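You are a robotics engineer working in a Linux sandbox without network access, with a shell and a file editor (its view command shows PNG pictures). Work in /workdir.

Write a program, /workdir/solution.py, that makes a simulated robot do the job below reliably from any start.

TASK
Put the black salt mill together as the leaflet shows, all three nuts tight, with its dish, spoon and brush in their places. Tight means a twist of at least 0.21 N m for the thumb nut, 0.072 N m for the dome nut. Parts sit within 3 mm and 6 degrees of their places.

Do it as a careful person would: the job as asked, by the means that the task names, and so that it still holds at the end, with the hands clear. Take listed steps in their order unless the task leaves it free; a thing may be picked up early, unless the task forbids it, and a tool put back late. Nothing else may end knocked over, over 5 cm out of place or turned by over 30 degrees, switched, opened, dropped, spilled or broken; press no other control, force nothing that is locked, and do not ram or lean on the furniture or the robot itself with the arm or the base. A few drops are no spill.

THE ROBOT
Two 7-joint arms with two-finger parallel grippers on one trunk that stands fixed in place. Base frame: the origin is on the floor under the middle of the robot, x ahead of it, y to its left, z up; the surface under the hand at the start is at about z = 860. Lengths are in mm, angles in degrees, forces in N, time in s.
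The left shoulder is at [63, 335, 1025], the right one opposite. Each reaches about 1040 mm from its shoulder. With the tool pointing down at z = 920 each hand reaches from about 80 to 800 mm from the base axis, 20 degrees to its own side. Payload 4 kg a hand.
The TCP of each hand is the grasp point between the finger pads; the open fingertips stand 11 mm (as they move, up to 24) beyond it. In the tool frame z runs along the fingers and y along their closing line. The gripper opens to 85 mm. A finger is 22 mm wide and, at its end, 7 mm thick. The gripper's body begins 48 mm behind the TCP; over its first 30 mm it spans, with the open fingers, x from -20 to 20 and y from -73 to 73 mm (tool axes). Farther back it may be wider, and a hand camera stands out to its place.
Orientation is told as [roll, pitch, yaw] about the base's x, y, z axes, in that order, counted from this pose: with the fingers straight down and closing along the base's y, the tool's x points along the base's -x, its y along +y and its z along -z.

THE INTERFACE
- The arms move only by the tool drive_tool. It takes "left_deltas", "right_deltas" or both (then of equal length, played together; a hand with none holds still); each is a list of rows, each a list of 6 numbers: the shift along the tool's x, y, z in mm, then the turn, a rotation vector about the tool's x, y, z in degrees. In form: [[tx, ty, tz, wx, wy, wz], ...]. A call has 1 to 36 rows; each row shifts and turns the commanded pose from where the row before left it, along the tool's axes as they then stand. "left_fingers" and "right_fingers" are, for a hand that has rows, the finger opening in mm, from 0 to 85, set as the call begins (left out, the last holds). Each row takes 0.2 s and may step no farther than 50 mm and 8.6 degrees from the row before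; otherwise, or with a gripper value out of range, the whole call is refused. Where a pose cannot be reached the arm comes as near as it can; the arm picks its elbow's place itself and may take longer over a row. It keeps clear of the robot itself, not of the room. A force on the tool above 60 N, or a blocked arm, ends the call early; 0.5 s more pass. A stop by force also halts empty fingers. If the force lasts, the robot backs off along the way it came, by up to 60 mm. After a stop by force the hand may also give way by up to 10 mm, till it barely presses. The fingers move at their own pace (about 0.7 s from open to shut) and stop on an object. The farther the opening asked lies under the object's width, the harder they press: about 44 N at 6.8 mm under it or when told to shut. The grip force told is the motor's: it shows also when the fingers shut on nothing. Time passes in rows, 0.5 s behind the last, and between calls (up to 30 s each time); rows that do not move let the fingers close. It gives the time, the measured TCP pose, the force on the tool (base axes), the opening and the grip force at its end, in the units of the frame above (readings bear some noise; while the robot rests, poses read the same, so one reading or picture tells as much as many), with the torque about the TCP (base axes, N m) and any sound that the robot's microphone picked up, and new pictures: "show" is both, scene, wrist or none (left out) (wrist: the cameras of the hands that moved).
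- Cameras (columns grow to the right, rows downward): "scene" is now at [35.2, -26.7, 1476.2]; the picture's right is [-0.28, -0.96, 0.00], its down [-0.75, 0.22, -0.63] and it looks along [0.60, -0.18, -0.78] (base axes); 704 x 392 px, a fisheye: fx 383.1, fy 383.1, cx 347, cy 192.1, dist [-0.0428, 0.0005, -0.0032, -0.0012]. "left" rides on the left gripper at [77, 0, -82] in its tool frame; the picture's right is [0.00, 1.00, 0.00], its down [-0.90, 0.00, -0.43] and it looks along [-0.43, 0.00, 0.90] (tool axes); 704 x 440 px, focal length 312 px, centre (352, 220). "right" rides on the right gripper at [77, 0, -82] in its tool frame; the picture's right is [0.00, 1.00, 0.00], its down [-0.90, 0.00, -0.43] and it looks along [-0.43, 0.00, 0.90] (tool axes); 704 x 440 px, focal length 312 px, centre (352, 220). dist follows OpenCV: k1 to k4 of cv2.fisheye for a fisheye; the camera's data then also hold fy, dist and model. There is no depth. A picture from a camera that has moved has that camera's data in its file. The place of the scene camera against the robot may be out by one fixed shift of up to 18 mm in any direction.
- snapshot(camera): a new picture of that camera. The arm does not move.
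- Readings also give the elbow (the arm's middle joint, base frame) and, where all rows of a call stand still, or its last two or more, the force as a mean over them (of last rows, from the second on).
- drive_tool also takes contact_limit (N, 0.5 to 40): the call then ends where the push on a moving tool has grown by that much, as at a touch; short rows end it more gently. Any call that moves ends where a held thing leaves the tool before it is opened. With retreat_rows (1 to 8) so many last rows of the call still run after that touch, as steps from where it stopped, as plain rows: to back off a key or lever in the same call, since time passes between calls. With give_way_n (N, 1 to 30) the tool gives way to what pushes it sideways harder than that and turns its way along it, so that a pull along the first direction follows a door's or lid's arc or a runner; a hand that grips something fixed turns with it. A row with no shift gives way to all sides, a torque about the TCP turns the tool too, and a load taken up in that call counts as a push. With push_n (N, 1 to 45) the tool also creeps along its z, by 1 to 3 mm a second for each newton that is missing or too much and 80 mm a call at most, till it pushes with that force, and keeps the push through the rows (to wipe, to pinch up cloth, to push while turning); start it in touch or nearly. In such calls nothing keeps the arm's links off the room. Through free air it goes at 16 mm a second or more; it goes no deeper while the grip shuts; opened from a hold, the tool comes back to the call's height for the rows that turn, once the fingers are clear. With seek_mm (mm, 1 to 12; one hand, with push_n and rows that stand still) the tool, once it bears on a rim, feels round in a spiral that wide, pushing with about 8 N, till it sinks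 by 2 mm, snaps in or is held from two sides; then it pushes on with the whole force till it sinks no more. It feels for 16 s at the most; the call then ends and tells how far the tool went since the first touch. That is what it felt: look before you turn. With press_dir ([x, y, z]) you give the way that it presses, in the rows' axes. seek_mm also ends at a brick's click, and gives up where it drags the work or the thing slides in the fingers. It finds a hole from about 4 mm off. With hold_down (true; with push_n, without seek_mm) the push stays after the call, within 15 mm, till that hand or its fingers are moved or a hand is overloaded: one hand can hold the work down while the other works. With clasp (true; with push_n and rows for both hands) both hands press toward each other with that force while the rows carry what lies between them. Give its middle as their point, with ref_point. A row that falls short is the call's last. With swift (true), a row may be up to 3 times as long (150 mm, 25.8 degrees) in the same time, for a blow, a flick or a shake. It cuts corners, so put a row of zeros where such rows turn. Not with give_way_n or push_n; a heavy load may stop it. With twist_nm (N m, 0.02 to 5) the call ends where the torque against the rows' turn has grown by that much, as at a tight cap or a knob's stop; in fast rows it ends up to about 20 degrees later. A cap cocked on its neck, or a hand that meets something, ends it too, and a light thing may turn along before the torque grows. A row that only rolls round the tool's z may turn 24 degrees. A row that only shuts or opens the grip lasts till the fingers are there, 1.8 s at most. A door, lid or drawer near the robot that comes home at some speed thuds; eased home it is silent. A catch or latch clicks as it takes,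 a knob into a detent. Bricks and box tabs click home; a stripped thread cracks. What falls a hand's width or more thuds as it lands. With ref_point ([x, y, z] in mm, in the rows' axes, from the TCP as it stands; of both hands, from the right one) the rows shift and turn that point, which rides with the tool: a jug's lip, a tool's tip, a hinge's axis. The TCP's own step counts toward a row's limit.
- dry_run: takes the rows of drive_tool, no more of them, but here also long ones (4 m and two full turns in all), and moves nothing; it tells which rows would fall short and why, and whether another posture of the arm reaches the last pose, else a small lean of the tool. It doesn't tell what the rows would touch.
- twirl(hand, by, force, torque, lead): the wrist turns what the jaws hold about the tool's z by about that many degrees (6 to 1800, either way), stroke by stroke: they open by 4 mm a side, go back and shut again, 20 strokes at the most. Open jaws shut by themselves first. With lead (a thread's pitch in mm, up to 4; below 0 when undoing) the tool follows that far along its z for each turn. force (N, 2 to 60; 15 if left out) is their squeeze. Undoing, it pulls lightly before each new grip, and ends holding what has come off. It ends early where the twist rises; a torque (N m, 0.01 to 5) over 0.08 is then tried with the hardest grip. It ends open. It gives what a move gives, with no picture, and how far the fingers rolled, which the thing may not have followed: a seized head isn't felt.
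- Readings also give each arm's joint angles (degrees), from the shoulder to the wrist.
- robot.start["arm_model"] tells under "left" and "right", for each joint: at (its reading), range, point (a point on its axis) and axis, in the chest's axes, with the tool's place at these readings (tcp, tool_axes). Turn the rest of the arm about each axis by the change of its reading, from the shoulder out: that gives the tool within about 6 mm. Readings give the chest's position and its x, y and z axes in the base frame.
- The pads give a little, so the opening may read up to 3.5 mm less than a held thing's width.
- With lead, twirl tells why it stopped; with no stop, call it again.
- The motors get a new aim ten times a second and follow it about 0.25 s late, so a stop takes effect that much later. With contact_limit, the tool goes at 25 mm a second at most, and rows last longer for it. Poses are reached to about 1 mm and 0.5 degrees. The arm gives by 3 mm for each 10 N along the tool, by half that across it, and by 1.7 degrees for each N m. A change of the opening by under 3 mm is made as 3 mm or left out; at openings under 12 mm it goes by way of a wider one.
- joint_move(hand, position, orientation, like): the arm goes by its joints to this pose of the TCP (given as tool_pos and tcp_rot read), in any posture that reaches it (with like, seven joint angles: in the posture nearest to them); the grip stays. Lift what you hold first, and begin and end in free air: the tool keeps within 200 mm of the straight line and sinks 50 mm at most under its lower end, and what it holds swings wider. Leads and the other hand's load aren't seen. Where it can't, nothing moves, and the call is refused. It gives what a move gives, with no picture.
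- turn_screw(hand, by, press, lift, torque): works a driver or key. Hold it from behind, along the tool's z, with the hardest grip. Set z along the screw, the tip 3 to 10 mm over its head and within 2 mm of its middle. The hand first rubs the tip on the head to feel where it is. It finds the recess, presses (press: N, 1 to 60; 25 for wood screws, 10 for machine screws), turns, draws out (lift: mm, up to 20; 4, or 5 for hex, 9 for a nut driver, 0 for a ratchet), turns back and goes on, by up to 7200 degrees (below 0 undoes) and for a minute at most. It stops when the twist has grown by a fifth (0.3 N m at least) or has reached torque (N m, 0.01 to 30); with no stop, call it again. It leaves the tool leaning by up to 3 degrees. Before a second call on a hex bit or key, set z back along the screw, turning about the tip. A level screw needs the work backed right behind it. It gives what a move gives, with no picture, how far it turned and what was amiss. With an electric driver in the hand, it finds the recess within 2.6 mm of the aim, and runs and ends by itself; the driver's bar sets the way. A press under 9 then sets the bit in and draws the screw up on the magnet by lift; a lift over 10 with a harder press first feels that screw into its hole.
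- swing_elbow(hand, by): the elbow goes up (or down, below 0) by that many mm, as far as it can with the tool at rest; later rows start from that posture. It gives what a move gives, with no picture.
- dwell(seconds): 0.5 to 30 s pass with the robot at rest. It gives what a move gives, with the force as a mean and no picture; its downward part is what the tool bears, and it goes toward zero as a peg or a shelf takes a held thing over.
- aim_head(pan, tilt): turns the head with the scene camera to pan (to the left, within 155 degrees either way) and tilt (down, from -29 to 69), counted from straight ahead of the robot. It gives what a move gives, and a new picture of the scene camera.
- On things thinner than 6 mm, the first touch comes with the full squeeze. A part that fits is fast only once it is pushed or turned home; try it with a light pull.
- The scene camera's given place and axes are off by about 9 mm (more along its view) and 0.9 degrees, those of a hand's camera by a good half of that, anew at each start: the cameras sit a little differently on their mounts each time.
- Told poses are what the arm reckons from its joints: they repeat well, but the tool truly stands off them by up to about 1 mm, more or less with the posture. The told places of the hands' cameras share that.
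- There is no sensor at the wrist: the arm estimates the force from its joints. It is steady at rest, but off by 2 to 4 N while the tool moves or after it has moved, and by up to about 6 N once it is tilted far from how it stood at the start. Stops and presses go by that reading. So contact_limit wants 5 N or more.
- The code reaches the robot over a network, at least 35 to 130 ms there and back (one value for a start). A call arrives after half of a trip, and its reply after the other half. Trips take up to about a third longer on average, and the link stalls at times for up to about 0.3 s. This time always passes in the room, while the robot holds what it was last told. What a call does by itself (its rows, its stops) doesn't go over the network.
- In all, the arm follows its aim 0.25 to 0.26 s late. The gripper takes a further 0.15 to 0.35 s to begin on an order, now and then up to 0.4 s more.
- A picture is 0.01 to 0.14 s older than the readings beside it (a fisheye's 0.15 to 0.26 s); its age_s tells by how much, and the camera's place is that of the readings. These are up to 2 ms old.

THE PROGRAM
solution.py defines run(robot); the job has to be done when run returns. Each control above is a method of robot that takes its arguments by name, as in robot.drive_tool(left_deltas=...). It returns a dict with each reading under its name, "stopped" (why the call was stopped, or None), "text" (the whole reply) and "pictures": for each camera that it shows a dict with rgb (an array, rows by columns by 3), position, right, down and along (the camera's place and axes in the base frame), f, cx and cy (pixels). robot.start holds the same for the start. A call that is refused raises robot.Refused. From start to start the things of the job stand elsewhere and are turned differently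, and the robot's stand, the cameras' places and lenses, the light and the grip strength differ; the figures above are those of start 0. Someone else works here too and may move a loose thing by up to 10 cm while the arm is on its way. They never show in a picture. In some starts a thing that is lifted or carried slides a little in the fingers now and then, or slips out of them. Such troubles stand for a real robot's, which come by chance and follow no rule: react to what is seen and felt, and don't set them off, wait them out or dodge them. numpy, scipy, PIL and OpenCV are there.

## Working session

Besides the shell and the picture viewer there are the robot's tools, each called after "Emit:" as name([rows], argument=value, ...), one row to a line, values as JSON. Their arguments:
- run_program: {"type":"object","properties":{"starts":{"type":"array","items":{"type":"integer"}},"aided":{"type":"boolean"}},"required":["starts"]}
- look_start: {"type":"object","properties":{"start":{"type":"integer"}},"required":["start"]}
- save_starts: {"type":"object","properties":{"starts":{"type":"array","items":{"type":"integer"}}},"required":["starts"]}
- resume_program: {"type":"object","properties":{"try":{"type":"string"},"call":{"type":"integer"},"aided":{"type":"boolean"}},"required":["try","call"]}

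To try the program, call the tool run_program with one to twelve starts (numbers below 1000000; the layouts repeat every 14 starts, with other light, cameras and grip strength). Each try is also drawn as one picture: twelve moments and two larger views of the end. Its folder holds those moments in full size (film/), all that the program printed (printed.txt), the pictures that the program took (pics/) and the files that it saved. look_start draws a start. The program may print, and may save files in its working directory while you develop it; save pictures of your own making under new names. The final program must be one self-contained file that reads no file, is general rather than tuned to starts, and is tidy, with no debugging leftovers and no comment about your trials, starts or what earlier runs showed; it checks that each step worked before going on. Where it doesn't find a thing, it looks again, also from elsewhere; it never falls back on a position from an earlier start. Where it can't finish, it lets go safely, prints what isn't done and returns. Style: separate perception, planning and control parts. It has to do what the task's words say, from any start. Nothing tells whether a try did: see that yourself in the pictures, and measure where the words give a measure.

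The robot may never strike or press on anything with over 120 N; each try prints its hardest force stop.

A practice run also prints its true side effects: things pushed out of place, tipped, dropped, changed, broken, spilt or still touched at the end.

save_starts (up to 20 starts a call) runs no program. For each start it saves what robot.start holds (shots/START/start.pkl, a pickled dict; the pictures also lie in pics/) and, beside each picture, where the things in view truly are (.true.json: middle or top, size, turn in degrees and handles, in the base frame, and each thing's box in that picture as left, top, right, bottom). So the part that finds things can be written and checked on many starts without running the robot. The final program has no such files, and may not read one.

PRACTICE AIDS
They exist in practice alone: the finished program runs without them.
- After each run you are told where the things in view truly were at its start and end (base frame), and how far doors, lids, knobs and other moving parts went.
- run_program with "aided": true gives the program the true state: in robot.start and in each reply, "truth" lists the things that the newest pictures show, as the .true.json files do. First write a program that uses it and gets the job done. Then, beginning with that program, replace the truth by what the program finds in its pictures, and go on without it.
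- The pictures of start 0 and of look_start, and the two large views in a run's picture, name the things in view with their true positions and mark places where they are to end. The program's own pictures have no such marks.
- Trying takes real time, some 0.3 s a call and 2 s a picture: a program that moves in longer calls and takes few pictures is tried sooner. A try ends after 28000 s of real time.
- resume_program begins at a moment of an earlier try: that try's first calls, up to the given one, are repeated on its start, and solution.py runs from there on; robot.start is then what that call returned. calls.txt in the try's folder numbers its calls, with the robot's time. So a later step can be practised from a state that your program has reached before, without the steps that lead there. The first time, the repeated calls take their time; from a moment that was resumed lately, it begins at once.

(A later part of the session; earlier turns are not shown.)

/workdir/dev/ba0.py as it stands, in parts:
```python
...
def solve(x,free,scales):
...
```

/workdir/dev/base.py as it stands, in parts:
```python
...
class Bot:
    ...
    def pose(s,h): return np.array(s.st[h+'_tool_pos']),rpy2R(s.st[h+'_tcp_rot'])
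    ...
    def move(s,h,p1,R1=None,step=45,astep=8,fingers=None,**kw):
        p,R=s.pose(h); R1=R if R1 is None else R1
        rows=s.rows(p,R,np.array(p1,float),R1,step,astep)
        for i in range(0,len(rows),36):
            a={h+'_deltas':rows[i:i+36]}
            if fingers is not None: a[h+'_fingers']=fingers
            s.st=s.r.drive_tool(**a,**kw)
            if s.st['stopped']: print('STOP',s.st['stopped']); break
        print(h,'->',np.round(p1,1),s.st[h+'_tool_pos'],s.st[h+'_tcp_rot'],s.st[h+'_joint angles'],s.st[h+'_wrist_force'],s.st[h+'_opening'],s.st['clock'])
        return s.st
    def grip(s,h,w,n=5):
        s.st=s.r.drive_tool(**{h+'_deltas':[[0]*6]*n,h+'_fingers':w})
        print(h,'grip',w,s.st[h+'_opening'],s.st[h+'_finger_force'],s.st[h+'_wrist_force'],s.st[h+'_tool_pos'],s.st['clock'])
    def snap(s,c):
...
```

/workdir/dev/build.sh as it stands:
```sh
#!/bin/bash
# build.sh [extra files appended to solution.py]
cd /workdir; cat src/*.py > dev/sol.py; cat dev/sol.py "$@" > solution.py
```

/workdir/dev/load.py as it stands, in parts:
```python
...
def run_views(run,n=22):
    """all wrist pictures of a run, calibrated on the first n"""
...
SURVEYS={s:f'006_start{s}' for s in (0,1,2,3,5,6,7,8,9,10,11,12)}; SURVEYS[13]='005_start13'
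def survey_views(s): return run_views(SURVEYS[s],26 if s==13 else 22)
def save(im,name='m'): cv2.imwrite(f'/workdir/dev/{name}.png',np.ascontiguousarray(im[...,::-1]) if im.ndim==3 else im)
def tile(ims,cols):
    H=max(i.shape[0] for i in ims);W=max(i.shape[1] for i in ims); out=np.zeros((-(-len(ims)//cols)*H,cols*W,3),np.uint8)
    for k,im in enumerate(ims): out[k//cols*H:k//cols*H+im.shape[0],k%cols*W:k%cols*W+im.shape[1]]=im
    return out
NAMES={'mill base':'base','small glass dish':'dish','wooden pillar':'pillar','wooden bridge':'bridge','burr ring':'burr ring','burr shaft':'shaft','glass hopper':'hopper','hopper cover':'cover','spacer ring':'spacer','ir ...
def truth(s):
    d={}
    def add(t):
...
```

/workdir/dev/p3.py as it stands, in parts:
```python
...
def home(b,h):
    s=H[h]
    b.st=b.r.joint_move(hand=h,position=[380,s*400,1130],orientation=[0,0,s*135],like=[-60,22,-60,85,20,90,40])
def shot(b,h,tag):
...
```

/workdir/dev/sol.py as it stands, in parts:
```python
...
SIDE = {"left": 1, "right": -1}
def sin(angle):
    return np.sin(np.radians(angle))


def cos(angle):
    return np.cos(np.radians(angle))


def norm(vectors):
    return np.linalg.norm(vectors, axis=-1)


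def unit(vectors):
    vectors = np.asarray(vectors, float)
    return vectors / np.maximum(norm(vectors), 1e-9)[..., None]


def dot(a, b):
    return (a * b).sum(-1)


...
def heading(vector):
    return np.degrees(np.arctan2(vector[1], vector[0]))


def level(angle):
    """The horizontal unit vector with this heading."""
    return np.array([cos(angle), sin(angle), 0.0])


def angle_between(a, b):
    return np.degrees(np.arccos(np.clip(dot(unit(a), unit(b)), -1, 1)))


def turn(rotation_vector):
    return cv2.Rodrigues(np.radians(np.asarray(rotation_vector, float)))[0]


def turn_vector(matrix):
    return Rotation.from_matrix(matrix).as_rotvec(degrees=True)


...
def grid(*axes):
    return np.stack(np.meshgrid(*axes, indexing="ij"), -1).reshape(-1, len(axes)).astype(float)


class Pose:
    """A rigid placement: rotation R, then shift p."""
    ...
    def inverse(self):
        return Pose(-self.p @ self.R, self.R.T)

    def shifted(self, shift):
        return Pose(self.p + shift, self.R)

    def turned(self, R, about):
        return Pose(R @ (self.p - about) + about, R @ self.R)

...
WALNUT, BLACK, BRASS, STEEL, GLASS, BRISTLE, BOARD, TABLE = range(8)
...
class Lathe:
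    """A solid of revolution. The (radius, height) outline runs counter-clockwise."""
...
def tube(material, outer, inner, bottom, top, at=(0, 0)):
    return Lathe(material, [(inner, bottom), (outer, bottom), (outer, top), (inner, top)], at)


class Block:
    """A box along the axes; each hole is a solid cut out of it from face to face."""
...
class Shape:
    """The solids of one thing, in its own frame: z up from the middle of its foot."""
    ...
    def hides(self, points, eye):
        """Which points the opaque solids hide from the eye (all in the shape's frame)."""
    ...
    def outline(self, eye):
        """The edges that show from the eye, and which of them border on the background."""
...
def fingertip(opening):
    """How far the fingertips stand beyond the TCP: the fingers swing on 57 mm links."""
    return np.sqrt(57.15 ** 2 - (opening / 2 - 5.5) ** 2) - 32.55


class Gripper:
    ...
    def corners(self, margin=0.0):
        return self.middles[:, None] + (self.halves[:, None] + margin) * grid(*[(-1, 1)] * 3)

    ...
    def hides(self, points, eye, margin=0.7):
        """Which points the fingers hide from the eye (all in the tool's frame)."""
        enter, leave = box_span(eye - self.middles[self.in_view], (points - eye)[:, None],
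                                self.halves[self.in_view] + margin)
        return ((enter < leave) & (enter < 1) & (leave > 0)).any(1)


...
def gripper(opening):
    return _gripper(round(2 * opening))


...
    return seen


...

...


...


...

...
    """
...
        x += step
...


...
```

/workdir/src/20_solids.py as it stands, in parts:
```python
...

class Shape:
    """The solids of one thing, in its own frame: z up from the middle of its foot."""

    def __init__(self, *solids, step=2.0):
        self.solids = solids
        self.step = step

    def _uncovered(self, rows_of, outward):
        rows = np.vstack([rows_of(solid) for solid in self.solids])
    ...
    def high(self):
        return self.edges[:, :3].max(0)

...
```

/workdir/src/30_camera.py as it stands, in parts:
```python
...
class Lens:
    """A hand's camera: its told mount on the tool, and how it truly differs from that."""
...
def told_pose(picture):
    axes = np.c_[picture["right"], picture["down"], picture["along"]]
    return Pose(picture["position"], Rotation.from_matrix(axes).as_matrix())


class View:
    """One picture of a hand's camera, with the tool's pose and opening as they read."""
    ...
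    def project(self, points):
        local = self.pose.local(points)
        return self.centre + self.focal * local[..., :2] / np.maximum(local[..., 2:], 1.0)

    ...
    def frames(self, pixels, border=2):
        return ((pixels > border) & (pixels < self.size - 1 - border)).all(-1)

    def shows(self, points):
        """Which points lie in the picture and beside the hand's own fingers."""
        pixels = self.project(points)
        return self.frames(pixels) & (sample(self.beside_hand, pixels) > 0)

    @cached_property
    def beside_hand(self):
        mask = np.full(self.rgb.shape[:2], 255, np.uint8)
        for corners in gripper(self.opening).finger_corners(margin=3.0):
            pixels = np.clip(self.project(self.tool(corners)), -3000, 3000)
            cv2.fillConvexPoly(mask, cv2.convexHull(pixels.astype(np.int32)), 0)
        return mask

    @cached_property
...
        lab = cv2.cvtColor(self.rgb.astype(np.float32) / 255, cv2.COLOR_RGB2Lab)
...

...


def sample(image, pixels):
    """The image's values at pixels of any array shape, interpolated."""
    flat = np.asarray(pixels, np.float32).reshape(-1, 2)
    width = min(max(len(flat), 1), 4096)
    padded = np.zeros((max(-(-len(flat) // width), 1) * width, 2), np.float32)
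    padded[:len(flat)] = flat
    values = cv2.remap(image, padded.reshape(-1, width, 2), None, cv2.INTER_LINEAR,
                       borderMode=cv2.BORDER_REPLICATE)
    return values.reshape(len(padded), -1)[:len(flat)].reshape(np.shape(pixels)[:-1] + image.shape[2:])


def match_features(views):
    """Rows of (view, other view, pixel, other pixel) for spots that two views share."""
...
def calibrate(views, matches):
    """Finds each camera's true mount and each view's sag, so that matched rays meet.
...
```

View /workdir/dev/m.png

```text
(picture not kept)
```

```bash
cd /workdir; cat > src/22_parts.py <<'E'
PLATE_TOP, STUD_X, STUD_TOP, CUP_X, CUP_Y, CRANK_ARM = 12.0, 68.0, 96.0, 45.0, 54.0, 57.0

SHAPES = {
    "base": Shape(
        Block(BLACK, (-95, -50, 0), (95, 68, PLATE_TOP)),
        tube(BRASS, 34.5, 30.5, PLATE_TOP, 17),
        *[tube(STEEL, 4, 0, PLATE_TOP, STUD_TOP, (side * STUD_X, 0)) for side in (-1, 1)],
        *[tube(BRASS, 11.5, 7.5, PLATE_TOP, 36, (side * CUP_X, CUP_Y)) for side in (-1, 1)], step=3),
    "dish": Shape(Lathe(GLASS, [(0, 0), (29, 0), (29, 35), (25, 35), (25, 5), (0, 5)]), step=2.5),
    "pillar": Shape(tube(WALNUT, 11.25, 5, 0, 52)),
    "bridge": Shape(Block(WALNUT, (-85, -27, 0), (85, 27, 12),
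                          [tube(WALNUT, radius, 0, 0, 12, (x, 0))
                           for radius, x in ((17, 0), (5, -STUD_X), (5, STUD_X))]), step=2.5),
    "thumb nut": Shape(Lathe(BRASS, [(4.5, 0), (9, 0), (9, 4), (15, 4), (15, 14), (4.5, 14)]), step=1.6),
    "burr ring": Shape(Lathe(STEEL, [(11, 0), (16, 0), (16, 12), (21, 12), (21, 20), (11, 20)])),
    "shaft": Shape(
        Lathe(STEEL, [(0, 0), (10, 0), (10, 15), (14, 15), (14, 18), (5, 31), (5, 75), (0, 75)]),
        Block(STEEL, (-3, -3, 75), (3, 3, 84)), tube(STEEL, 2.5, 0, 84, 95), step=1.6),
    "hopper": Shape(tube(GLASS, 25, 22, 0, 46), tube(BRASS, 25.2, 24.9, 0, 6),
                    tube(BRASS, 25.2, 24.9, 40, 46), step=2.5),
    "cover": Shape(Lathe(WALNUT, [(6, 0), (21, 0), (21, 7), (27, 7), (27, 17), (6, 17)])),
    "spacer": Shape(tube(BRASS, 10, 6, 0, 10), step=1.4),
    "crank": Shape(
        Block(BLACK, (-9, -9, 0), (9, 9, 10), [Block(BLACK, (-3.7, -3.7, 0), (3.7, 3.7, 10))]),
        Block(BLACK, (9, -7, 0), (64, 7, 8)), tube(STEEL, 3, 0, 8, 28, (CRANK_ARM, 0)), step=1.6),
    "grip": Shape(Lathe(WALNUT, [(4, 0), (8, 0), (8, 19), (10.5, 20.5), (11.7, 23.5), (11.7, 28.5),
                                 (10.3, 31.3), (7, 33), (0, 33), (0, 22), (4, 22)]), step=1.6),
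    "dome nut": Shape(Lathe(BRASS, [(3, 0), (11, 0), (11, 11), (9.8, 14.8), (7.5, 17.4), (4, 19), (0, 19.5),
                                    (0, 12), (3, 12)]), step=1.4),
    "spoon": Shape(Lathe(WALNUT, [(0, 0), (5.5, 0), (5.6, 30), (5, 58), (3.5, 60), (0, 60)]),
                   tube(STEEL, 1.8, 0, 60, 73)),
    "brush": Shape(Lathe(WALNUT, [(0, 0), (5.5, 0), (5.5, 56), (4, 60), (0, 60)]),
                   Lathe(BRASS, [(0, 60), (4.6, 60), (5.6, 73), (0, 73)]),
                   Lathe(BRISTLE, [(0, 73), (5.3, 73), (7.8, 88), (8, 95), (5.5, 99), (0, 99)])),
}


@dataclass(eq=False)
class Body:
    """A thing of a known shape at a place."""

    kind: str
    pose: Pose
    score: float = 0.0

    @property
    def shape(self):
        return SHAPES[self.kind]

    @property
    def middle(self):
        return self.pose(self.shape.middle)

    @property
    def cloud(self):
        return self.pose(self.shape.cloud)

    @property
    def tilt(self):
        return angle_between(self.pose.z, Z)


E
cat > src/34_fit.py <<'E'
# =============================================================================
# Perception: fitting a shape's outline to pictures
# =============================================================================

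def in_sight(view, points, others):
    """Which points the view shows, behind neither the fingers nor other bodies."""
    eye = view.pose.p
    seen = view.frames(view.project(points), 4)
    seen &= ~gripper(view.opening).hides(view.tool.local(points), view.tool.local(eye))
    if seen.any():
        middle = points.mean(0)
        extent, ray = norm(points - middle).max(), unit(middle - eye)
        for other in others:
            if norm(np.cross(other.middle - eye, ray)) < extent + other.shape.radius:
                seen &= ~other.shape.hides(other.pose.local(points - 1.5 * ray), other.pose.local(eye))
    return seen


class Trace:
    """The picture edges that lie across the outline of some bodies in one view."""

    def __init__(self, bodies, view, others, pivot, reach):
        points, tangents, weights = [], [], []
        for body in bodies:
            edges, rim = body.shape.outline(body.pose.local(view.pose.p))
            at = body.pose(edges[:, :3])
            seen = in_sight(view, at, [b for b in (*bodies, *others) if b is not body])
            points.append(at[seen])
            tangents.append(edges[seen, 3:6] @ body.pose.R.T)
            weights.append(np.where(rim[seen], 1.0, 0.5) * body.shape.step)
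        self.points, self.weights = np.vstack(points), np.concatenate(weights)
        local = view.pose.local(self.points)
        self.pixels = view.project(self.points)
        along = view.project(self.points + np.vstack(tangents)) - self.pixels
        self.weights *= norm(along)
        across = unit(along[:, ::-1] * [-1, 1])
        pull = np.c_[across, -dot(across, local[:, :2]) / local[:, 2]] * view.focal / local[:, 2:]
        pull = pull @ view.pose.R.T
        self.slopes = np.c_[pull, np.radians(np.cross(self.points - pivot, pull))]
        self.offsets, self.strengths = view.edges_across(self.pixels, across, reach)


def stiffness(shift, spin, axes=np.eye(3)):
    """How firmly a pose is known, from its leeway along and about three axes."""
    both = np.kron(np.eye(2), axes)
    return both @ np.diag(np.r_[np.broadcast_to(shift, 3), np.broadcast_to(spin, 3)] ** -2.0) @ both.T


FREE = stiffness(20, 30)
STANDING = stiffness((20, 20, 0.15), (0.1, 0.1, 30))


def fit(bodies, views, prior=FREE, others=(), blurs=(3.0, 1.5, 0.8)):
    """Moves the bodies as one until their outline lies on the pictures' edges.

    Returns the motion and the share of the outline that has then found an edge.
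    """
    pivot, x = bodies[0].middle, np.zeros(6)
    motion, share = Pose(), 0.0
    for blur in blurs:
        moved = [Body(body.kind, motion @ body.pose) for body in bodies]
        traces = [Trace(moved, view, others, pivot + x[:3], round(2.5 * blur + 1)) for view in views]
        slopes, offsets, strengths, weights = (np.concatenate([getattr(t, name) for t in traces])
                                               for name in ("slopes", "offsets", "strengths", "weights"))
        if weights.sum() < 15:
            return motion, 0.0
        step = np.zeros(6)
        for _ in range(8):
            gaps = offsets - (slopes @ step)[:, None]
            votes = strengths * np.exp(-0.5 * (gaps / blur) ** 2)
            share = votes.max(1) @ weights / weights.sum()
            votes *= (0.3 * weights / (votes.sum(1) + 0.2) / blur ** 2)[:, None]
            step += np.linalg.solve((slopes.T * votes.sum(1)) @ slopes + prior,
                                    slopes.T @ dot(votes, gaps) - prior @ (x + step))
        motion = motion.turned(turn(step[3:]), pivot + x[:3]).shifted(step[:3])
        x += step
    return motion, share


def refit(body, views, prior=FREE, others=(), blurs=(3.0, 1.5, 0.8)):
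    motion, share = fit([body], views, prior, others, blurs)
    return Body(body.kind, motion @ body.pose, share)


E
python3 - <<'E'
s=open('src/30_camera.py').read()
a=s.index('    @cached_property\n    def lab'); b=s.index('def sample(')
s=s[:a]+'''    @cached_property
    def gradients(self):
        """The products xx, xy, yy of the gradients. Colour is stressed, so shadows count for less."""
        lab = cv2.cvtColor(self.rgb.astype(np.float32) / 255, cv2.COLOR_RGB2Lab)
        lab = cv2.GaussianBlur(lab, (0, 0), 0.6) * np.float32([1, 1.5, 1.5])
        gx, gy = (cv2.Scharr(lab, -1, dx, 1 - dx, scale=1 / 32) for dx in (1, 0))
        return np.dstack([dot(gx, gx), dot(gx, gy), dot(gy, gy)])

    def edges_across(self, pixels, normals, reach):
        """Offsets and strengths (0 to 1) of the edges met along each pixel's normal."""
        steps = np.arange(-reach - 1, reach + 2.0)
        xx, xy, yy = np.moveaxis(sample(self.gradients, pixels[:, None] + steps[:, None] * normals[:, None]), -1, 0)
        u, v = normals.T[..., None]
        energy = np.maximum(xx * u * u + 2 * xy * u * v + yy * v * v, 1e-6)
        strength = energy / (energy + 4.0 ** 2) * (energy / (xx + yy + 1e-6)) ** 3
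        height = np.log(energy + 1)
        rise, fall = height[:, 1:-1] - height[:, :-2], height[:, 1:-1] - height[:, 2:]
        peak = (rise > 0) & (fall >= 0)
        return steps[1:-1] + peak * (rise - fall) / np.where(peak, 2 * (rise + fall), 1), peak * strength[:, 1:-1]


'''+s[b:]
open('src/30_camera.py','w').write(s)
E
cat >> dev/load.py <<'E'
NAMES={'mill base':'base','small glass dish':'dish','wooden pillar':'pillar','wooden bridge':'bridge','burr ring':'burr ring','burr shaft':'shaft','glass hopper':'hopper','hopper cover':'cover','spacer ring':'spacer','iron crank':'crank','wooden grip':'grip','salt spoon':'spoon','burr brush':'brush','thumb nut':'thumb nut','dome nut':'dome nut'}
def truth(s):
    d={}
    def add(t):
        if not any(k[0]==t['name'] and norm(np.array(k[1])-t['centre'])<6 for k in d): d[(t['name'],tuple(t['centre']))]=t
    if s in SURVEYS:
        for r in pickle.load(open(f'/workdir/runs/{SURVEYS[s]}/data.pkl','rb')):
            for t in r['st']['truth']: add(t)
    for q in os.listdir('/workdir/shots'):
        if int(q)%14==s%14:
            for f in glob.glob(f'/workdir/shots/{q}/pics/*.true.json'):
                for t in json.load(open(f))['things']: add(t)
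    return list(d.values())
def true_body(t):
    k=NAMES[t['name']]; R=turn(t['yaw']*Z)@turn(t['tilt']*X)
    p=np.array(t['centre'])-R@SHAPES[k].middle
    if t['tilt']==0: p[2]=t['foot_top_z'][0]
    return Body(k,Pose(p,R))
def overlay(v,bodies,size=200,others=(),pad=1.3,draw=True,centre=None,rad=None,label=None):
    c=v.project(bodies[0].middle if centre is None else centre); r=pad*(rad or bodies[0].shape.radius)*v.focal/v.pose.local(bodies[0].middle if centre is None else centre)[2]; s=size/2/r
    im=cv2.warpAffine(v.rgb,np.array([[s,0,size/2-s*c[0]],[0,s,size/2-s*c[1]]]),(size,size),flags=cv2.INTER_CUBIC)
    if draw:
        t=Trace(bodies,v,others,bodies[0].middle,1)
        for q in (t.pixels-c)*s+size/2: cv2.circle(im,(int(q[0]*8),int(q[1]*8)),5,(0,255,255),-1,cv2.LINE_AA,3)
    im=np.ascontiguousarray(im[::-1,::-1])
    if label: cv2.putText(im,label,(2,11),0,.38,(0,0,0),3); cv2.putText(im,label,(2,11),0,.38,(255,255,255),1)
    return im
def best_views(V,b,n=8):
    vs=[v for v in V if v.shows(b.middle[None])[0]]
    return sorted(vs,key=lambda v:norm(v.pose.p-b.middle))[:n]
E
dev/build.sh; cd dev; cat > t4.py <<'E'
from load import *
V,m,L,e=run_views('007_start9')
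T=[true_body(t) for t in truth(9) if t['tilt']==0]
ims=[]
for b in T:
    vs=best_views(V[:25],b); t=time.time()
    f=refit(b,vs,FREE,[o for o in T if o is not b]); t=time.time()
    f=refit(b,vs,FREE,[o for o in T if o is not b])
    print(b.kind,len(vs),f.pose.p,f.pose.p-b.pose.p,round(f.tilt,1),round(f.score,2),round(time.time()-t,2))
    if b.kind=='base': big=[overlay(v,[f],480,pad=.9) for v in vs[:3]]
    else: ims.append(overlay(vs[0],[f],205,pad=1.1))
save(np.vstack([np.hstack(big)[:,:1435],tile(ims,7)]))
E
python3 t4.py
```

```text
base 7 [545.   -56.67 860.08] [ 0.37 -0.32  0.08] 0.1 0.57 0.09
dish 6 [435.75 127.59 878.43] [-0.25 -0.41  0.43] 0.4 0.49 0.03
pillar 6 [500.16 357.12 878.36] [0.16 0.12 0.36] 0.1 0.71 0.03
pillar 3 [423.85 200.38 878.45] [-0.15 -0.62  0.45] 0.3 0.75 0.01
bridge 8 [599.77 187.11 878.64] [-0.23  0.11  0.64] 1.0 0.71 0.05
burr ring 5 [ 545.   -456.24  878.28] [-1.   -1.24  0.28] 0.7 0.53 0.02
shaft 8 [ 665.54 -404.58  865.8 ] [-0.46  0.42 -0.2 ] 0.6 0.35 0.04
hopper 8 [ 576.29 -268.69  877.8 ] [ 0.29 -0.69 -0.2 ] 0.6 0.42 0.07
cover 8 [ 594.22 -351.78  878.11] [-0.78  0.22  0.11] 2.1 0.5 0.04
spacer 4 [ 418.3  -291.11  878.32] [-0.7   0.89  0.32] 9.3 0.38 0.02
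crank 7 [ 512.16 -307.78  878.08] [ 0.2  -0.26  0.08] 3.7 0.45 0.04
grip 7 [ 604.25 -452.75  879.15] [ 0.25 -0.75  1.15] 1.3 0.6 0.02
spoon 6 [547.91 340.35 865.99] [ 0.91 -0.65  1.99] 0.6 0.41 0.02
brush 6 [556.39 276.05 863.83] [-0.61  0.06 -0.17] 0.9 0.42 0.03
thumb nut 6 [484.96 295.76 878.83] [ 0.96 -1.24  0.83] 3.5 0.68 0.02
```

View /workdir/dev/m.png

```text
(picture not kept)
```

```bash
cd /workdir/dev; cat > hough.py <<'E'
from load import *
def rz_map(v,pose,rmax,z0,z1,S=4):
    rs=np.arange(0,rmax,1/S); zs=np.arange(z0,z1,1/S); a=np.arange(0,360,15.)
    g=grid(zs,rs,a); P=pose(np.c_[g[:,1]*cos(g[:,2]),g[:,1]*sin(g[:,2]),g[:,0]]); Tn=np.c_[-sin(g[:,2]),cos(g[:,2]),0*g[:,0]]@pose.R.T
    px=v.project(P); t=unit(v.project(P+Tn)-px); u,w=-t[:,1],t[:,0]
    xx,xy,yy=sample(v.gradients,px).T; e=np.maximum(xx*u*u+2*xy*u*w+yy*w*w,0)
    s=np.sqrt(e)/(np.sqrt(e)+15)*(e/(xx+yy+1e-6))**3*v.frames(px)
    return s.reshape(len(zs),len(rs),-1).mean(2)
def peaks(M,z0,S=4,n=6):
    M=ndimage.gaussian_filter(M,.7); mx=ndimage.maximum_filter(M,7); I=np.argwhere((M==mx)); I=sorted(I,key=lambda i:-M[tuple(i)])[:n]
    return [(float(i[1]/S),float(z0+i[0]/S),round(float(M[tuple(i)]/M.max()),2)) for i in I]
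if __name__=='__main__':
  spec=[('base',(0,0),38,8,24),('base',(45,54),14,8,42),('base',(-45,54),14,8,42),('base',(68,0),7,88,102),('dish',(0,0),32,-3,39),('hopper',(0,0),28,-3,50),('pillar',(0,0),14,45,56),('bridge',(0,0),20,-3,16),('bridge',(68,0),8,-3,16),('thumb nut',(0,0),18,-3,18),('burr ring',(0,0),24,-3,24),('cover',(0,0),30,-3,21),('spacer',(0,0),13,-3,14),('dome nut',(0,0),14,-3,22)]
  acc={}
  for s in list(SURVEYS):
    V=survey_views(s)[0] if s!=9 else run_views('007_start9')[0][:25]
    T=[true_body(t) for t in truth(s) if t['tilt']==0]
    for b in T:
        if not any(q[0]==b.kind for q in spec): continue
        vs=best_views(V,b); f=refit(b,vs,stiffness(20,(.1,.1,30)),[o for o in T if o is not b])
        for q in spec:
            if q[0]==b.kind:
                for v in vs[:5]: acc[q]=acc.get(q,0)+rz_map(v,f.pose@Pose((*q[1],0)),*q[2:])*(250/norm(v.pose.p-b.middle))**3
  for q in spec: print(q[:2],peaks(acc[q],q[3]))
E
time python3 hough.py
```

```text
Traceback (most recent call last):
  File "/workdir/dev/hough.py", line 17, in <module>
    T=[true_body(t) for t in truth(s) if t['tilt']==0]
       ~~~~~~~~~^^^
  File "/workdir/dev/load.py", line 45, in true_body
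    k=NAMES[t['name']]; R=turn(t['yaw']*Z)@turn(t['tilt']*X)
      ~~~~~^^^^^^^^^^^
KeyError: 'salt mill leaflet'

real	0m0.816s
user	0m0.806s
sys	0m0.098s
```

```bash
cd /workdir/dev; sed -i 's/^def truth(s):/def truth(s,every=False):/; s/    return list(d.values())/    return [t for t in d.values() if every or t["name"] in NAMES]/' load.py; python3 -c "
from load import *
for s in (0,1,13):
  for t in truth(s,True):
    if t['name'] not in NAMES: print(s,t['name'],t['centre'],t['size'],t['yaw'],t['tilt'])
print([len(truth(s)) for s in range(14)])
"; time python3 hough.py
```

```text
0 salt mill leaflet [868.0, 2.0, 993.0] [420.0, 193.0, 265.0] -90.0 0
0 mill burr board [620.0, -402.0, 869.0] [240.0, 290.0, 18.0] -80.0 0
13 mill burr board [656.0, -277.0, 869.0] [240.0, 290.0, 18.0] -89.0 0
13 mill frame board [640.0, 273.0, 869.0] [240.0, 290.0, 18.0] -92.0 0
[17, 17, 17, 17, 16, 17, 17, 17, 17, 16, 17, 16, 17, 17]
('base', (0, 0)) [(29.75, 18.0, 1.0), (33.75, 18.75, 0.99), (32.0, 13.0, 0.87), (31.5, 23.75, 0.85), (13.0, 13.0, 0.02), (2.0, 19.75, 0.02)]
('base', (45, 54)) [(6.25, 32.25, 1.0), (10.0, 33.0, 0.88), (0.0, 8.0, 0.2)]
('base', (-45, 54)) [(6.25, 32.25, 1.0), (10.0, 33.0, 0.85), (10.5, 16.5, 0.43), (0.0, 18.0, 0.24), (1.25, 20.0, 0.23), (2.5, 15.0, 0.22)]
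('base', (68, 0)) [(3.0, 96.5, 1.0), (0.0, 90.5, 0.25)]
('dish', (0, 0)) [(28.75, 34.75, 1.0), (25.25, 35.25, 0.85), (29.25, 4.75, 0.58), (27.75, -0.25, 0.57), (25.25, 4.75, 0.42), (22.25, 13.75, 0.37)]
('hopper', (0, 0)) [(25.0, 45.75, 1.0), (26.25, 42.5, 0.8), (25.25, 39.5, 0.74), (25.0, 7.75, 0.61), (26.5, 4.25, 0.59), (21.5, 45.75, 0.57)]
('pillar', (0, 0)) [(4.25, 51.0, 1.0), (11.25, 51.75, 0.75)]
('bridge', (0, 0)) [(16.5, 12.0, 1.0), (15.75, 2.75, 0.59), (11.75, 1.75, 0.38)]
('bridge', (68, 0)) [(4.5, 12.25, 1.0)]
('thumb nut', (0, 0)) [(4.0, 13.75, 1.0), (14.75, 13.5, 0.73)]
('burr ring', (0, 0)) [(10.5, 19.25, 1.0), (21.0, 19.75, 0.81), (11.0, -0.75, 0.25), (0.0, -3.0, 0.19), (0.0, 8.0, 0.17), (0.0, 21.25, 0.11)]
('cover', (0, 0)) [(5.0, 17.0, 1.0), (26.75, 16.75, 0.7), (0.25, 7.5, 0.21)]
('spacer', (0, 0)) [(5.25, 8.5, 1.0), (9.75, 9.5, 0.81), (10.5, 2.75, 0.69)]
('dome nut', (0, 0)) [(11.25, 10.5, 1.0), (2.25, 4.0, 0.33), (0.0, 19.25, 0.3), (1.75, 21.75, 0.3), (1.75, 13.5, 0.28)]
real	0m51.356s
user	1m28.731s
sys	0m2.987s
```

```bash
cd /workdir
python3 - <<'E'
s=open('src/22_parts.py').read()
for a,b in [("tube(BRASS, 34.5, 30.5, PLATE_TOP, 17)","tube(BRASS, 33.6, 29.7, PLATE_TOP, 18)"),("tube(BRASS, 11.5, 7.5, PLATE_TOP, 36,","tube(BRASS, 10, 6.3, PLATE_TOP, 32,"),
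 ("tube(WALNUT, 11.25, 5, 0, 52)","tube(WALNUT, 11.25, 4.5, 0, 52)"),("((17, 0), (5, -STUD_X), (5, STUD_X))","((16.6, 0), (4.7, -STUD_X), (4.7, STUD_X))"),
 ("[(4.5, 0), (9, 0), (9, 4), (15, 4), (15, 14), (4.5, 14)]","[(4.2, 0), (8.5, 0), (8.5, 4), (14.8, 4), (14.8, 14), (4.2, 14)]"),
 ("[(11, 0), (16, 0), (16, 12), (21, 12), (21, 20), (11, 20)]","[(10.6, 0), (16, 0), (16, 12), (21, 12), (21, 20), (10.6, 20)]"),
 ("tube(GLASS, 25, 22, 0, 46)","tube(GLASS, 24.9, 21.6, 0, 46)"),("(6, 0), (21, 0), (21, 7), (27, 7), (27, 17), (6, 17)","(5.4, 0), (21, 0), (21, 7), (27, 7), (27, 17), (5.4, 17)"),
 ("tube(BRASS, 10, 6, 0, 10)","tube(BRASS, 9.8, 5.5, 0, 10)"),("(-3.7, -3.7, 0), (3.7, 3.7, 10)","(-3.5, -3.5, 0), (3.5, 3.5, 10)"),
 ("tube(STEEL, 1.8, 0, 60, 73)),","tube(STEEL, 1.8, 0, 60, 73),\n                   Warped(Lathe(STEEL, [(0, 0), (12.5, 0), (8, 3), (0, 4.3)]),\n                          [(1, 0, 0), (0, 0, 1), (0, -1.36, 0)], (0, -1.3, 89))),"),
 ]:
    assert a in s,a; s=s.replace(a,b)
open('src/22_parts.py','w').write(s)
s=open('src/20_solids.py').read()
s=s.replace('''class Shape:''','''class Warped:
    """A solid that is stretched and turned by a matrix, then shifted."""

    def __init__(self, solid, matrix, shift):
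        self.solid, self.material = solid, solid.material
        self.matrix, self.inverse, self.shift = np.array(matrix, float), np.linalg.inv(matrix), shift

    def edges(self, step):
        rows = self.solid.edges(step)
        return np.c_[rows[:, :3] @ self.matrix.T + self.shift, unit(rows[:, 3:6] @ self.matrix.T),
                     unit(rows[:, 6:9] @ self.inverse), unit(rows[:, 9:12] @ self.inverse), rows[:, 12]]

    def skin(self, step):
        rows = self.solid.skin(step)
        return np.c_[rows[:, :3] @ self.matrix.T + self.shift, unit(rows[:, 3:6] @ self.inverse), rows[:, 6]]

    def contains(self, points):
        return self.solid.contains((points - self.shift) @ self.inverse.T)


class Shape:''')
open('src/20_solids.py','w').write(s)
E
cat > src/60_arm.py <<'E'
# =============================================================================
# Control
# =============================================================================

FINGERS_DOWN = np.diag([-1.0, 1.0, -1.0])
STILL = [0.0] * 6


def facing(yaw, lean=0.0, toward=0.0):
    """The tool's axes for a yaw, with the fingers leaning toward a heading."""
    return turn(lean * level(toward - 90)) @ turn(yaw * Z) @ FINGERS_DOWN


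class Link:
    """The robot, and what it told last."""

    def __init__(self, robot):
        self.robot = robot
        self.state = dict(robot.start)

    def call(self, name, **arguments):
        reply = getattr(self.robot, name)(**arguments)
        self.state.update(reply)
        return reply


class Arm:
    """One arm with its gripper and camera."""

    def __init__(self, link, hand):
        self.link, self.hand, self.side = link, hand, SIDE[hand]
        self.lens = Lens(self.reading.inverse() @ told_pose(self._picture()))

    def told(self, name):
        return self.link.state[f"{self.hand}_{name}"]

    @property
    def reading(self):
        axes = Rotation.from_euler("xyz", self.told("tcp_rot"), degrees=True).as_matrix()
        return Pose(self.told("tool_pos"), axes @ FINGERS_DOWN)

    @property
    def pose(self):
        return self.reading.shifted(self.lens.reading_bias)

    @property
    def opening(self):
        return self.told("opening")

    @property
    def force(self):
        return np.array(self.told("wrist_force"))

    def _picture(self):
        return self.link.call("snapshot", camera=self.hand)["pictures"][self.hand]

    def look(self):
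        return View(self._picture(), self.hand, self.reading, self.opening, self.lens)

    def drive(self, rows, fingers=None, **options):
        """Plays the rows, in as many calls as it takes. Returns why it stopped early, or None."""
        if fingers is not None:
            options[f"{self.hand}_fingers"] = float(np.clip(fingers, 0, 85))
        for first in range(0, len(rows), 36):
            options[f"{self.hand}_deltas"] = rows[first:first + 36]
            stopped = self.link.call("drive_tool", **options)["stopped"]
            if stopped:
                return stopped
        return None

    def rows_to(self, goals, step, spin):
        rows, here = [], self.pose
        for goal in goals:
            shift, rotation = goal.p - here.p, turn_vector(here.R.T @ goal.R)
            count = int(max(norm(shift) / step, norm(rotation) / spin)) + 1
            rows += [(np.r_[shift @ here.R @ turn(rotation * k / count), rotation] / count).tolist()
                     for k in range(count)]
            here = goal
        return rows

    def move(self, *goals, step=40.0, spin=8.0, rest=0, **options):
        return self.drive(self.rows_to(goals, step, spin) + [STILL] * rest, **options)


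E
cat > dev/x0.py <<'E'
import sys,pickle,time,os
sys.stdout=open('log.txt','w',buffering=1)
np.set_printoptions(precision=2,suppress=True,linewidth=170)
NAMES={'mill base':'base','small glass dish':'dish','wooden pillar':'pillar','wooden bridge':'bridge','burr ring':'burr ring','burr shaft':'shaft','glass hopper':'hopper','hopper cover':'cover','spacer ring':'spacer','iron crank':'crank','wooden grip':'grip','salt spoon':'spoon','burr brush':'brush','thumb nut':'thumb nut','dome nut':'dome nut'}
def true_body(t):
    k=NAMES[t['name']]; R=turn(t['yaw']*Z)
    p=np.array(t['centre'])-R@SHAPES[k].middle; p[2]=t['foot_top_z'][0]
    return Body(k,Pose(p,R))
def yaw_of(R): return heading(-R[:,0])
class Ex:
    def __init__(s,robot,tag):
        s.link=Link(robot); s.A={h:Arm(s.link,h) for h in SIDE}; s.tag=tag
        f=f'/workdir/dev/cache/cal_{tag}.pkl'
        if robot.start['clock']>1:
            for h,(m,o,z,b) in pickle.load(open(f,'rb')).items():
                l=s.A[h].lens; l.mount=Pose(*m); l.offset=Pose(*o); l.zoom=z; l.reading_bias=b
            return
        for a in s.A.values(): s.home(a)
        V=[]
        for a in s.A.values():
            for x,ys,yaw,lean in [(500,(420,250,80),90,15),(660,(70,260,450),180,40),(640,(500,330,150),270,10),(470,(130,390),180,25)]:
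                for y in ys:
                    a.move(Pose((x,a.side*y,1085),facing(a.side*yaw,lean)),rest=2); V.append(a.look())
            s.home(a)
        print('cal',calibrate(V,match_features(V)))
        pickle.dump({h:((a.lens.mount.p,a.lens.mount.R),(a.lens.offset.p,a.lens.offset.R),a.lens.zoom,a.lens.reading_bias) for h,a in s.A.items()},open(f,'wb'))
    def home(s,a):
        s.link.call('joint_move',hand=a.hand,position=[380,a.side*400,1130],orientation=[0,0,a.side*135],like=[-60,22,-60,85,20,90,40])
    def rep(s,a,tag,goal=None):
        print('  ',tag,'t',s.link.state['clock'],'p',a.pose.p,'' if goal is None else ('err',a.pose.p-goal.p,turn_vector(a.pose.R@goal.R.T)),'F',a.force,'T',a.told('wrist_torque'),'w',a.opening,a.told('finger_force'),'q7',a.told('joint angles')[6],s.link.state['stopped'])
    def settle(s,a,goal,tol=.15,v=False):
        for k in range(4):
            a.move(goal,step=15,rest=2)
            if v: s.rep(a,'settle',goal)
            if norm(a.pose.p-goal.p)<tol+.1: break
    def travel(s,a,goal,zs=1060,**kw):
        p=a.pose; y0=a.side*((a.side*yaw_of(p.R))%360); y1=a.side*((a.side*yaw_of(goal.R))%360)
        z=max(zs,goal.p[2])
        a.move(Pose((*p.p[:2],max(z,p.p[2])),p.R),Pose((*(p.p+goal.p)[:2]/2,z),facing((y0+y1)/2)),Pose((*goal.p[:2],z),goal.R),goal,rest=1,**kw)
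    def tr(s,name): print('   TRUE',[(t['name'],t['centre'],t['yaw'],t['tilt']) for t in s.link.state.get('truth',[]) if NAMES.get(t['name']) in name])
    def pick(s,a,b,w,depth,yaw,zs=1060):
        top=b.pose.p[2]+b.shape.high[2]; z=top-depth+fingertip(w)
        off=np.array([22,0,0]) if b.kind=='crank' else np.zeros(3)
        s.travel(a,Pose((*b.pose(off)[:2],top+45),facing(yaw)),zs,fingers=min(85,w+24))
        v=a.look(); b=refit(b,[v],STANDING); print(b.kind,'pre',b.pose.p,round(b.score,2))
        g=Pose((*b.pose(off)[:2],z),facing(yaw)); s.settle(a,g)
        a.drive([STILL]*3,fingers=max(0,w-10)); s.rep(a,'gripped',g)
        v=a.look(); f=refit(b,[v],STANDING); print('   in hand',(v.tool.inverse()@f.pose).p,round(f.score,2))
        return v.tool.inverse()@f.pose
    def hover(s,a,kind,hold,mill,seat,entry,yaw,zs=1060,off=(0,0,0)):
        """seat: pose in base frame; entry: height over the seat where it first touches"""
        def goal():
            S=mill[0].pose@seat; R=facing(yaw) if yaw is not None else facing(yaw_of((S@hold.inverse()).R))
            return Pose(S.p-R@hold.p+off,R)
        s.travel(a,goal().shifted((entry+12)*Z),zs)
        for k in range(2):
            if k: s.settle(a,goal().shifted((entry+3)*Z))
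            v=a.look(); held=Body(kind,v.tool@hold)
            m,sh=fit(mill,[v],STANDING,[held]); print('   mill moved',m(mill[0].pose.p)-mill[0].pose.p,turn_vector(m.R),round(sh,2))
            for b in mill: b.pose=m@b.pose
            f=refit(held,[v],stiffness((3,3,.15),(.3,.3,3)),mill); hold=v.tool.inverse()@f.pose; ff=refit(held,[v],stiffness(3,3),mill); h2=v.tool.inverse()@ff.pose
            print('   in hand',hold.p,round(f.score,2),'free',h2.p,h2.z,round(ff.score,2))
        s.settle(a,goal().shifted((entry+3)*Z),v=True)
        return goal()
    def insert(s,a,g):
        a.move(g.shifted(-2*Z),step=3,contact_limit=7); s.rep(a,'down',g)
        if a.pose.p[2]>g.p[2]+2:
            a.drive([STILL]*3,push_n=10,seek_mm=3); s.rep(a,'seek',g); print(s.extra())
    def extra(s): return [l for l in s.link.state['text'].split('\n') if not l.startswith(('left_','right_','chest','head','clock'))]
    def release(s,a,w,up=50):
        a.drive([STILL]*2,fingers=w+14); a.move(a.pose.shifted(up*Z),step=20,rest=1); a.look()
E
cat > dev/x1.py <<'E'
def run(robot):
    e=Ex(robot,'s4'); L=e.A['left']
    T=[true_body(t) for t in robot.start['truth'] if t['name'] in NAMES]
    get=lambda k:[b for b in T if b.kind==k]
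    mill=get('base')
    # how the arm settles
    g=Pose((500,250,1050),facing(180)); L.move(g); e.rep(L,'arrive',g)
    for k in range(3): L.drive([STILL]); e.rep(L,'still',g)
    for k in range(3): L.move(g); e.rep(L,'again',g)
    for k in range(4): L.drive([[.2,0,0,0,0,0]]); e.rep(L,'nudge',g)
    for b,w,depth,seat,entry,yaw,off in [(get('dish')[0],58,14,(0,0,12),6,200,(0,0,0)),(get('pillar')[0],22,15,(-68,0,12),84,200,(0,0,0)),(get('pillar')[1],22,15,(68,0,12),84,200,(1.2,0,0)),(get('bridge')[0],54,10,(0,0,64),32,277,(0,0,0))]:
        hold=e.pick(L,b,w,depth,yaw)
        g=e.hover(L,b.kind,hold,mill,Pose(seat),entry,yaw if b.kind!='bridge' else None,off=off)
        e.insert(L,g); e.release(L,w); e.tr([b.kind,'base']); mill.append(Body(b.kind,mill[0].pose@Pose(seat)))
    for b,x,tq in zip(get('thumb nut'),(-68,68),(0.3,0.45)):
        hold=e.pick(L,b,30,10,230)
        g=e.hover(L,b.kind,hold,mill,Pose((x,0,76)),20,230)
        L.move(g.shifted(-2*Z),step=1.5,contact_limit=6); e.rep(L,'down',g); L.look(); e.tr([b.kind])
        for k in range(5):
            e.link.call('twirl',hand='left',by=360 if k==0 else 1800,force=25,torque=tq,lead=2.0); e.rep(L,'twirl',g); print(e.extra()); st=e.link.state['text']; L.look(); e.tr([b.kind,'base'])
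            if L.pose.p[2]<g.p[2]+1.5: break
        e.release(L,30); mill.append(Body(b.kind,mill[0].pose@Pose((x,0,76))))
    pickle.dump([(b.kind,b.pose.p,b.pose.R) for b in mill],open('/workdir/dev/cache/mill_s4.pkl','wb'))
E
dev/build.sh dev/x0.py dev/x1.py
```

```text
(no output)
```

Emit:
run_program(starts=[4], aided=true)

```text
start 4: the program ran to its end; ended at 725 s after 218 calls; force stops 0; side effects: none; picture: runs/008_start4/film.png
truly, at the start (base frame, mm): mill base middle [534.0, 90.0, 908.0], turned -92.0 degrees; small glass dish middle [544.0, 277.0, 895.0], turned -166.0 degrees; wooden pillar middle [545.0, 464.0, 904.0], turned 33.0 degrees; wooden pillar middle [454.0, 331.0, 904.0], turned 81.0 degrees; wooden bridge middle [680.0, 402.0, 884.0], turned -83.0 degrees; burr ring middle [757.0, -169.0, 888.0], turned -32.0 degrees; burr shaft middle [720.0, -296.0, 913.0], turned -91.0 degrees; glass hopper middle [677.0, -127.0, 901.0], turned -133.0 degrees; hopper cover middle [562.0, -313.0, 886.0], turned -116.0 degrees; spacer ring middle [608.0, -210.0, 883.0], turned 57.0 degrees; iron crank middle [458.0, -278.0, 884.0], turned 55.0 degrees; wooden grip middle [491.0, -139.0, 894.0], turned 66.0 degrees; salt spoon middle [593.0, 477.0, 917.0], turned -83.0 degrees; burr brush middle [600.0, 413.0, 913.0], turned -83.0 degrees; thumb nut middle [583.0, 365.0, 885.0], turned -85.0 degrees; thumb nut middle [492.0, 450.0, 885.0], turned 174.0 degrees
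truly, at the end (base frame, mm): mill base middle [534.0, 90.0, 908.0], turned -92.0 degrees; small glass dish middle [525.0, 92.0, 892.0], turned -166.0 degrees; wooden pillar middle [527.0, 158.0, 900.0], turned 19.0 degrees; wooden pillar middle [522.0, 22.0, 900.0], turned 91.0 degrees; wooden bridge middle [524.0, 90.0, 932.0], turned -93.0 degrees; burr ring middle [757.0, -169.0, 888.0], turned -32.0 degrees; burr shaft middle [720.0, -296.0, 913.0], turned -91.0 degrees; glass hopper middle [677.0, -127.0, 901.0], turned -133.0 degrees; hopper cover middle [562.0, -313.0, 886.0], turned -116.0 degrees; iron crank middle [458.0, -278.0, 884.0], turned 55.0 degrees; wooden grip middle [491.0, -139.0, 894.0], turned 66.0 degrees; salt spoon middle [593.0, 477.0, 917.0], turned -83.0 degrees; burr brush middle [600.0, 413.0, 913.0], turned -83.0 degrees; thumb nut middle [527.0, 159.0, 945.0], turned -101.0 degrees; thumb nut middle [522.0, 23.0, 945.0], turned 156.0 degrees; dome nut middle [519.0, -191.0, 888.0], turned -106.0 degrees
```

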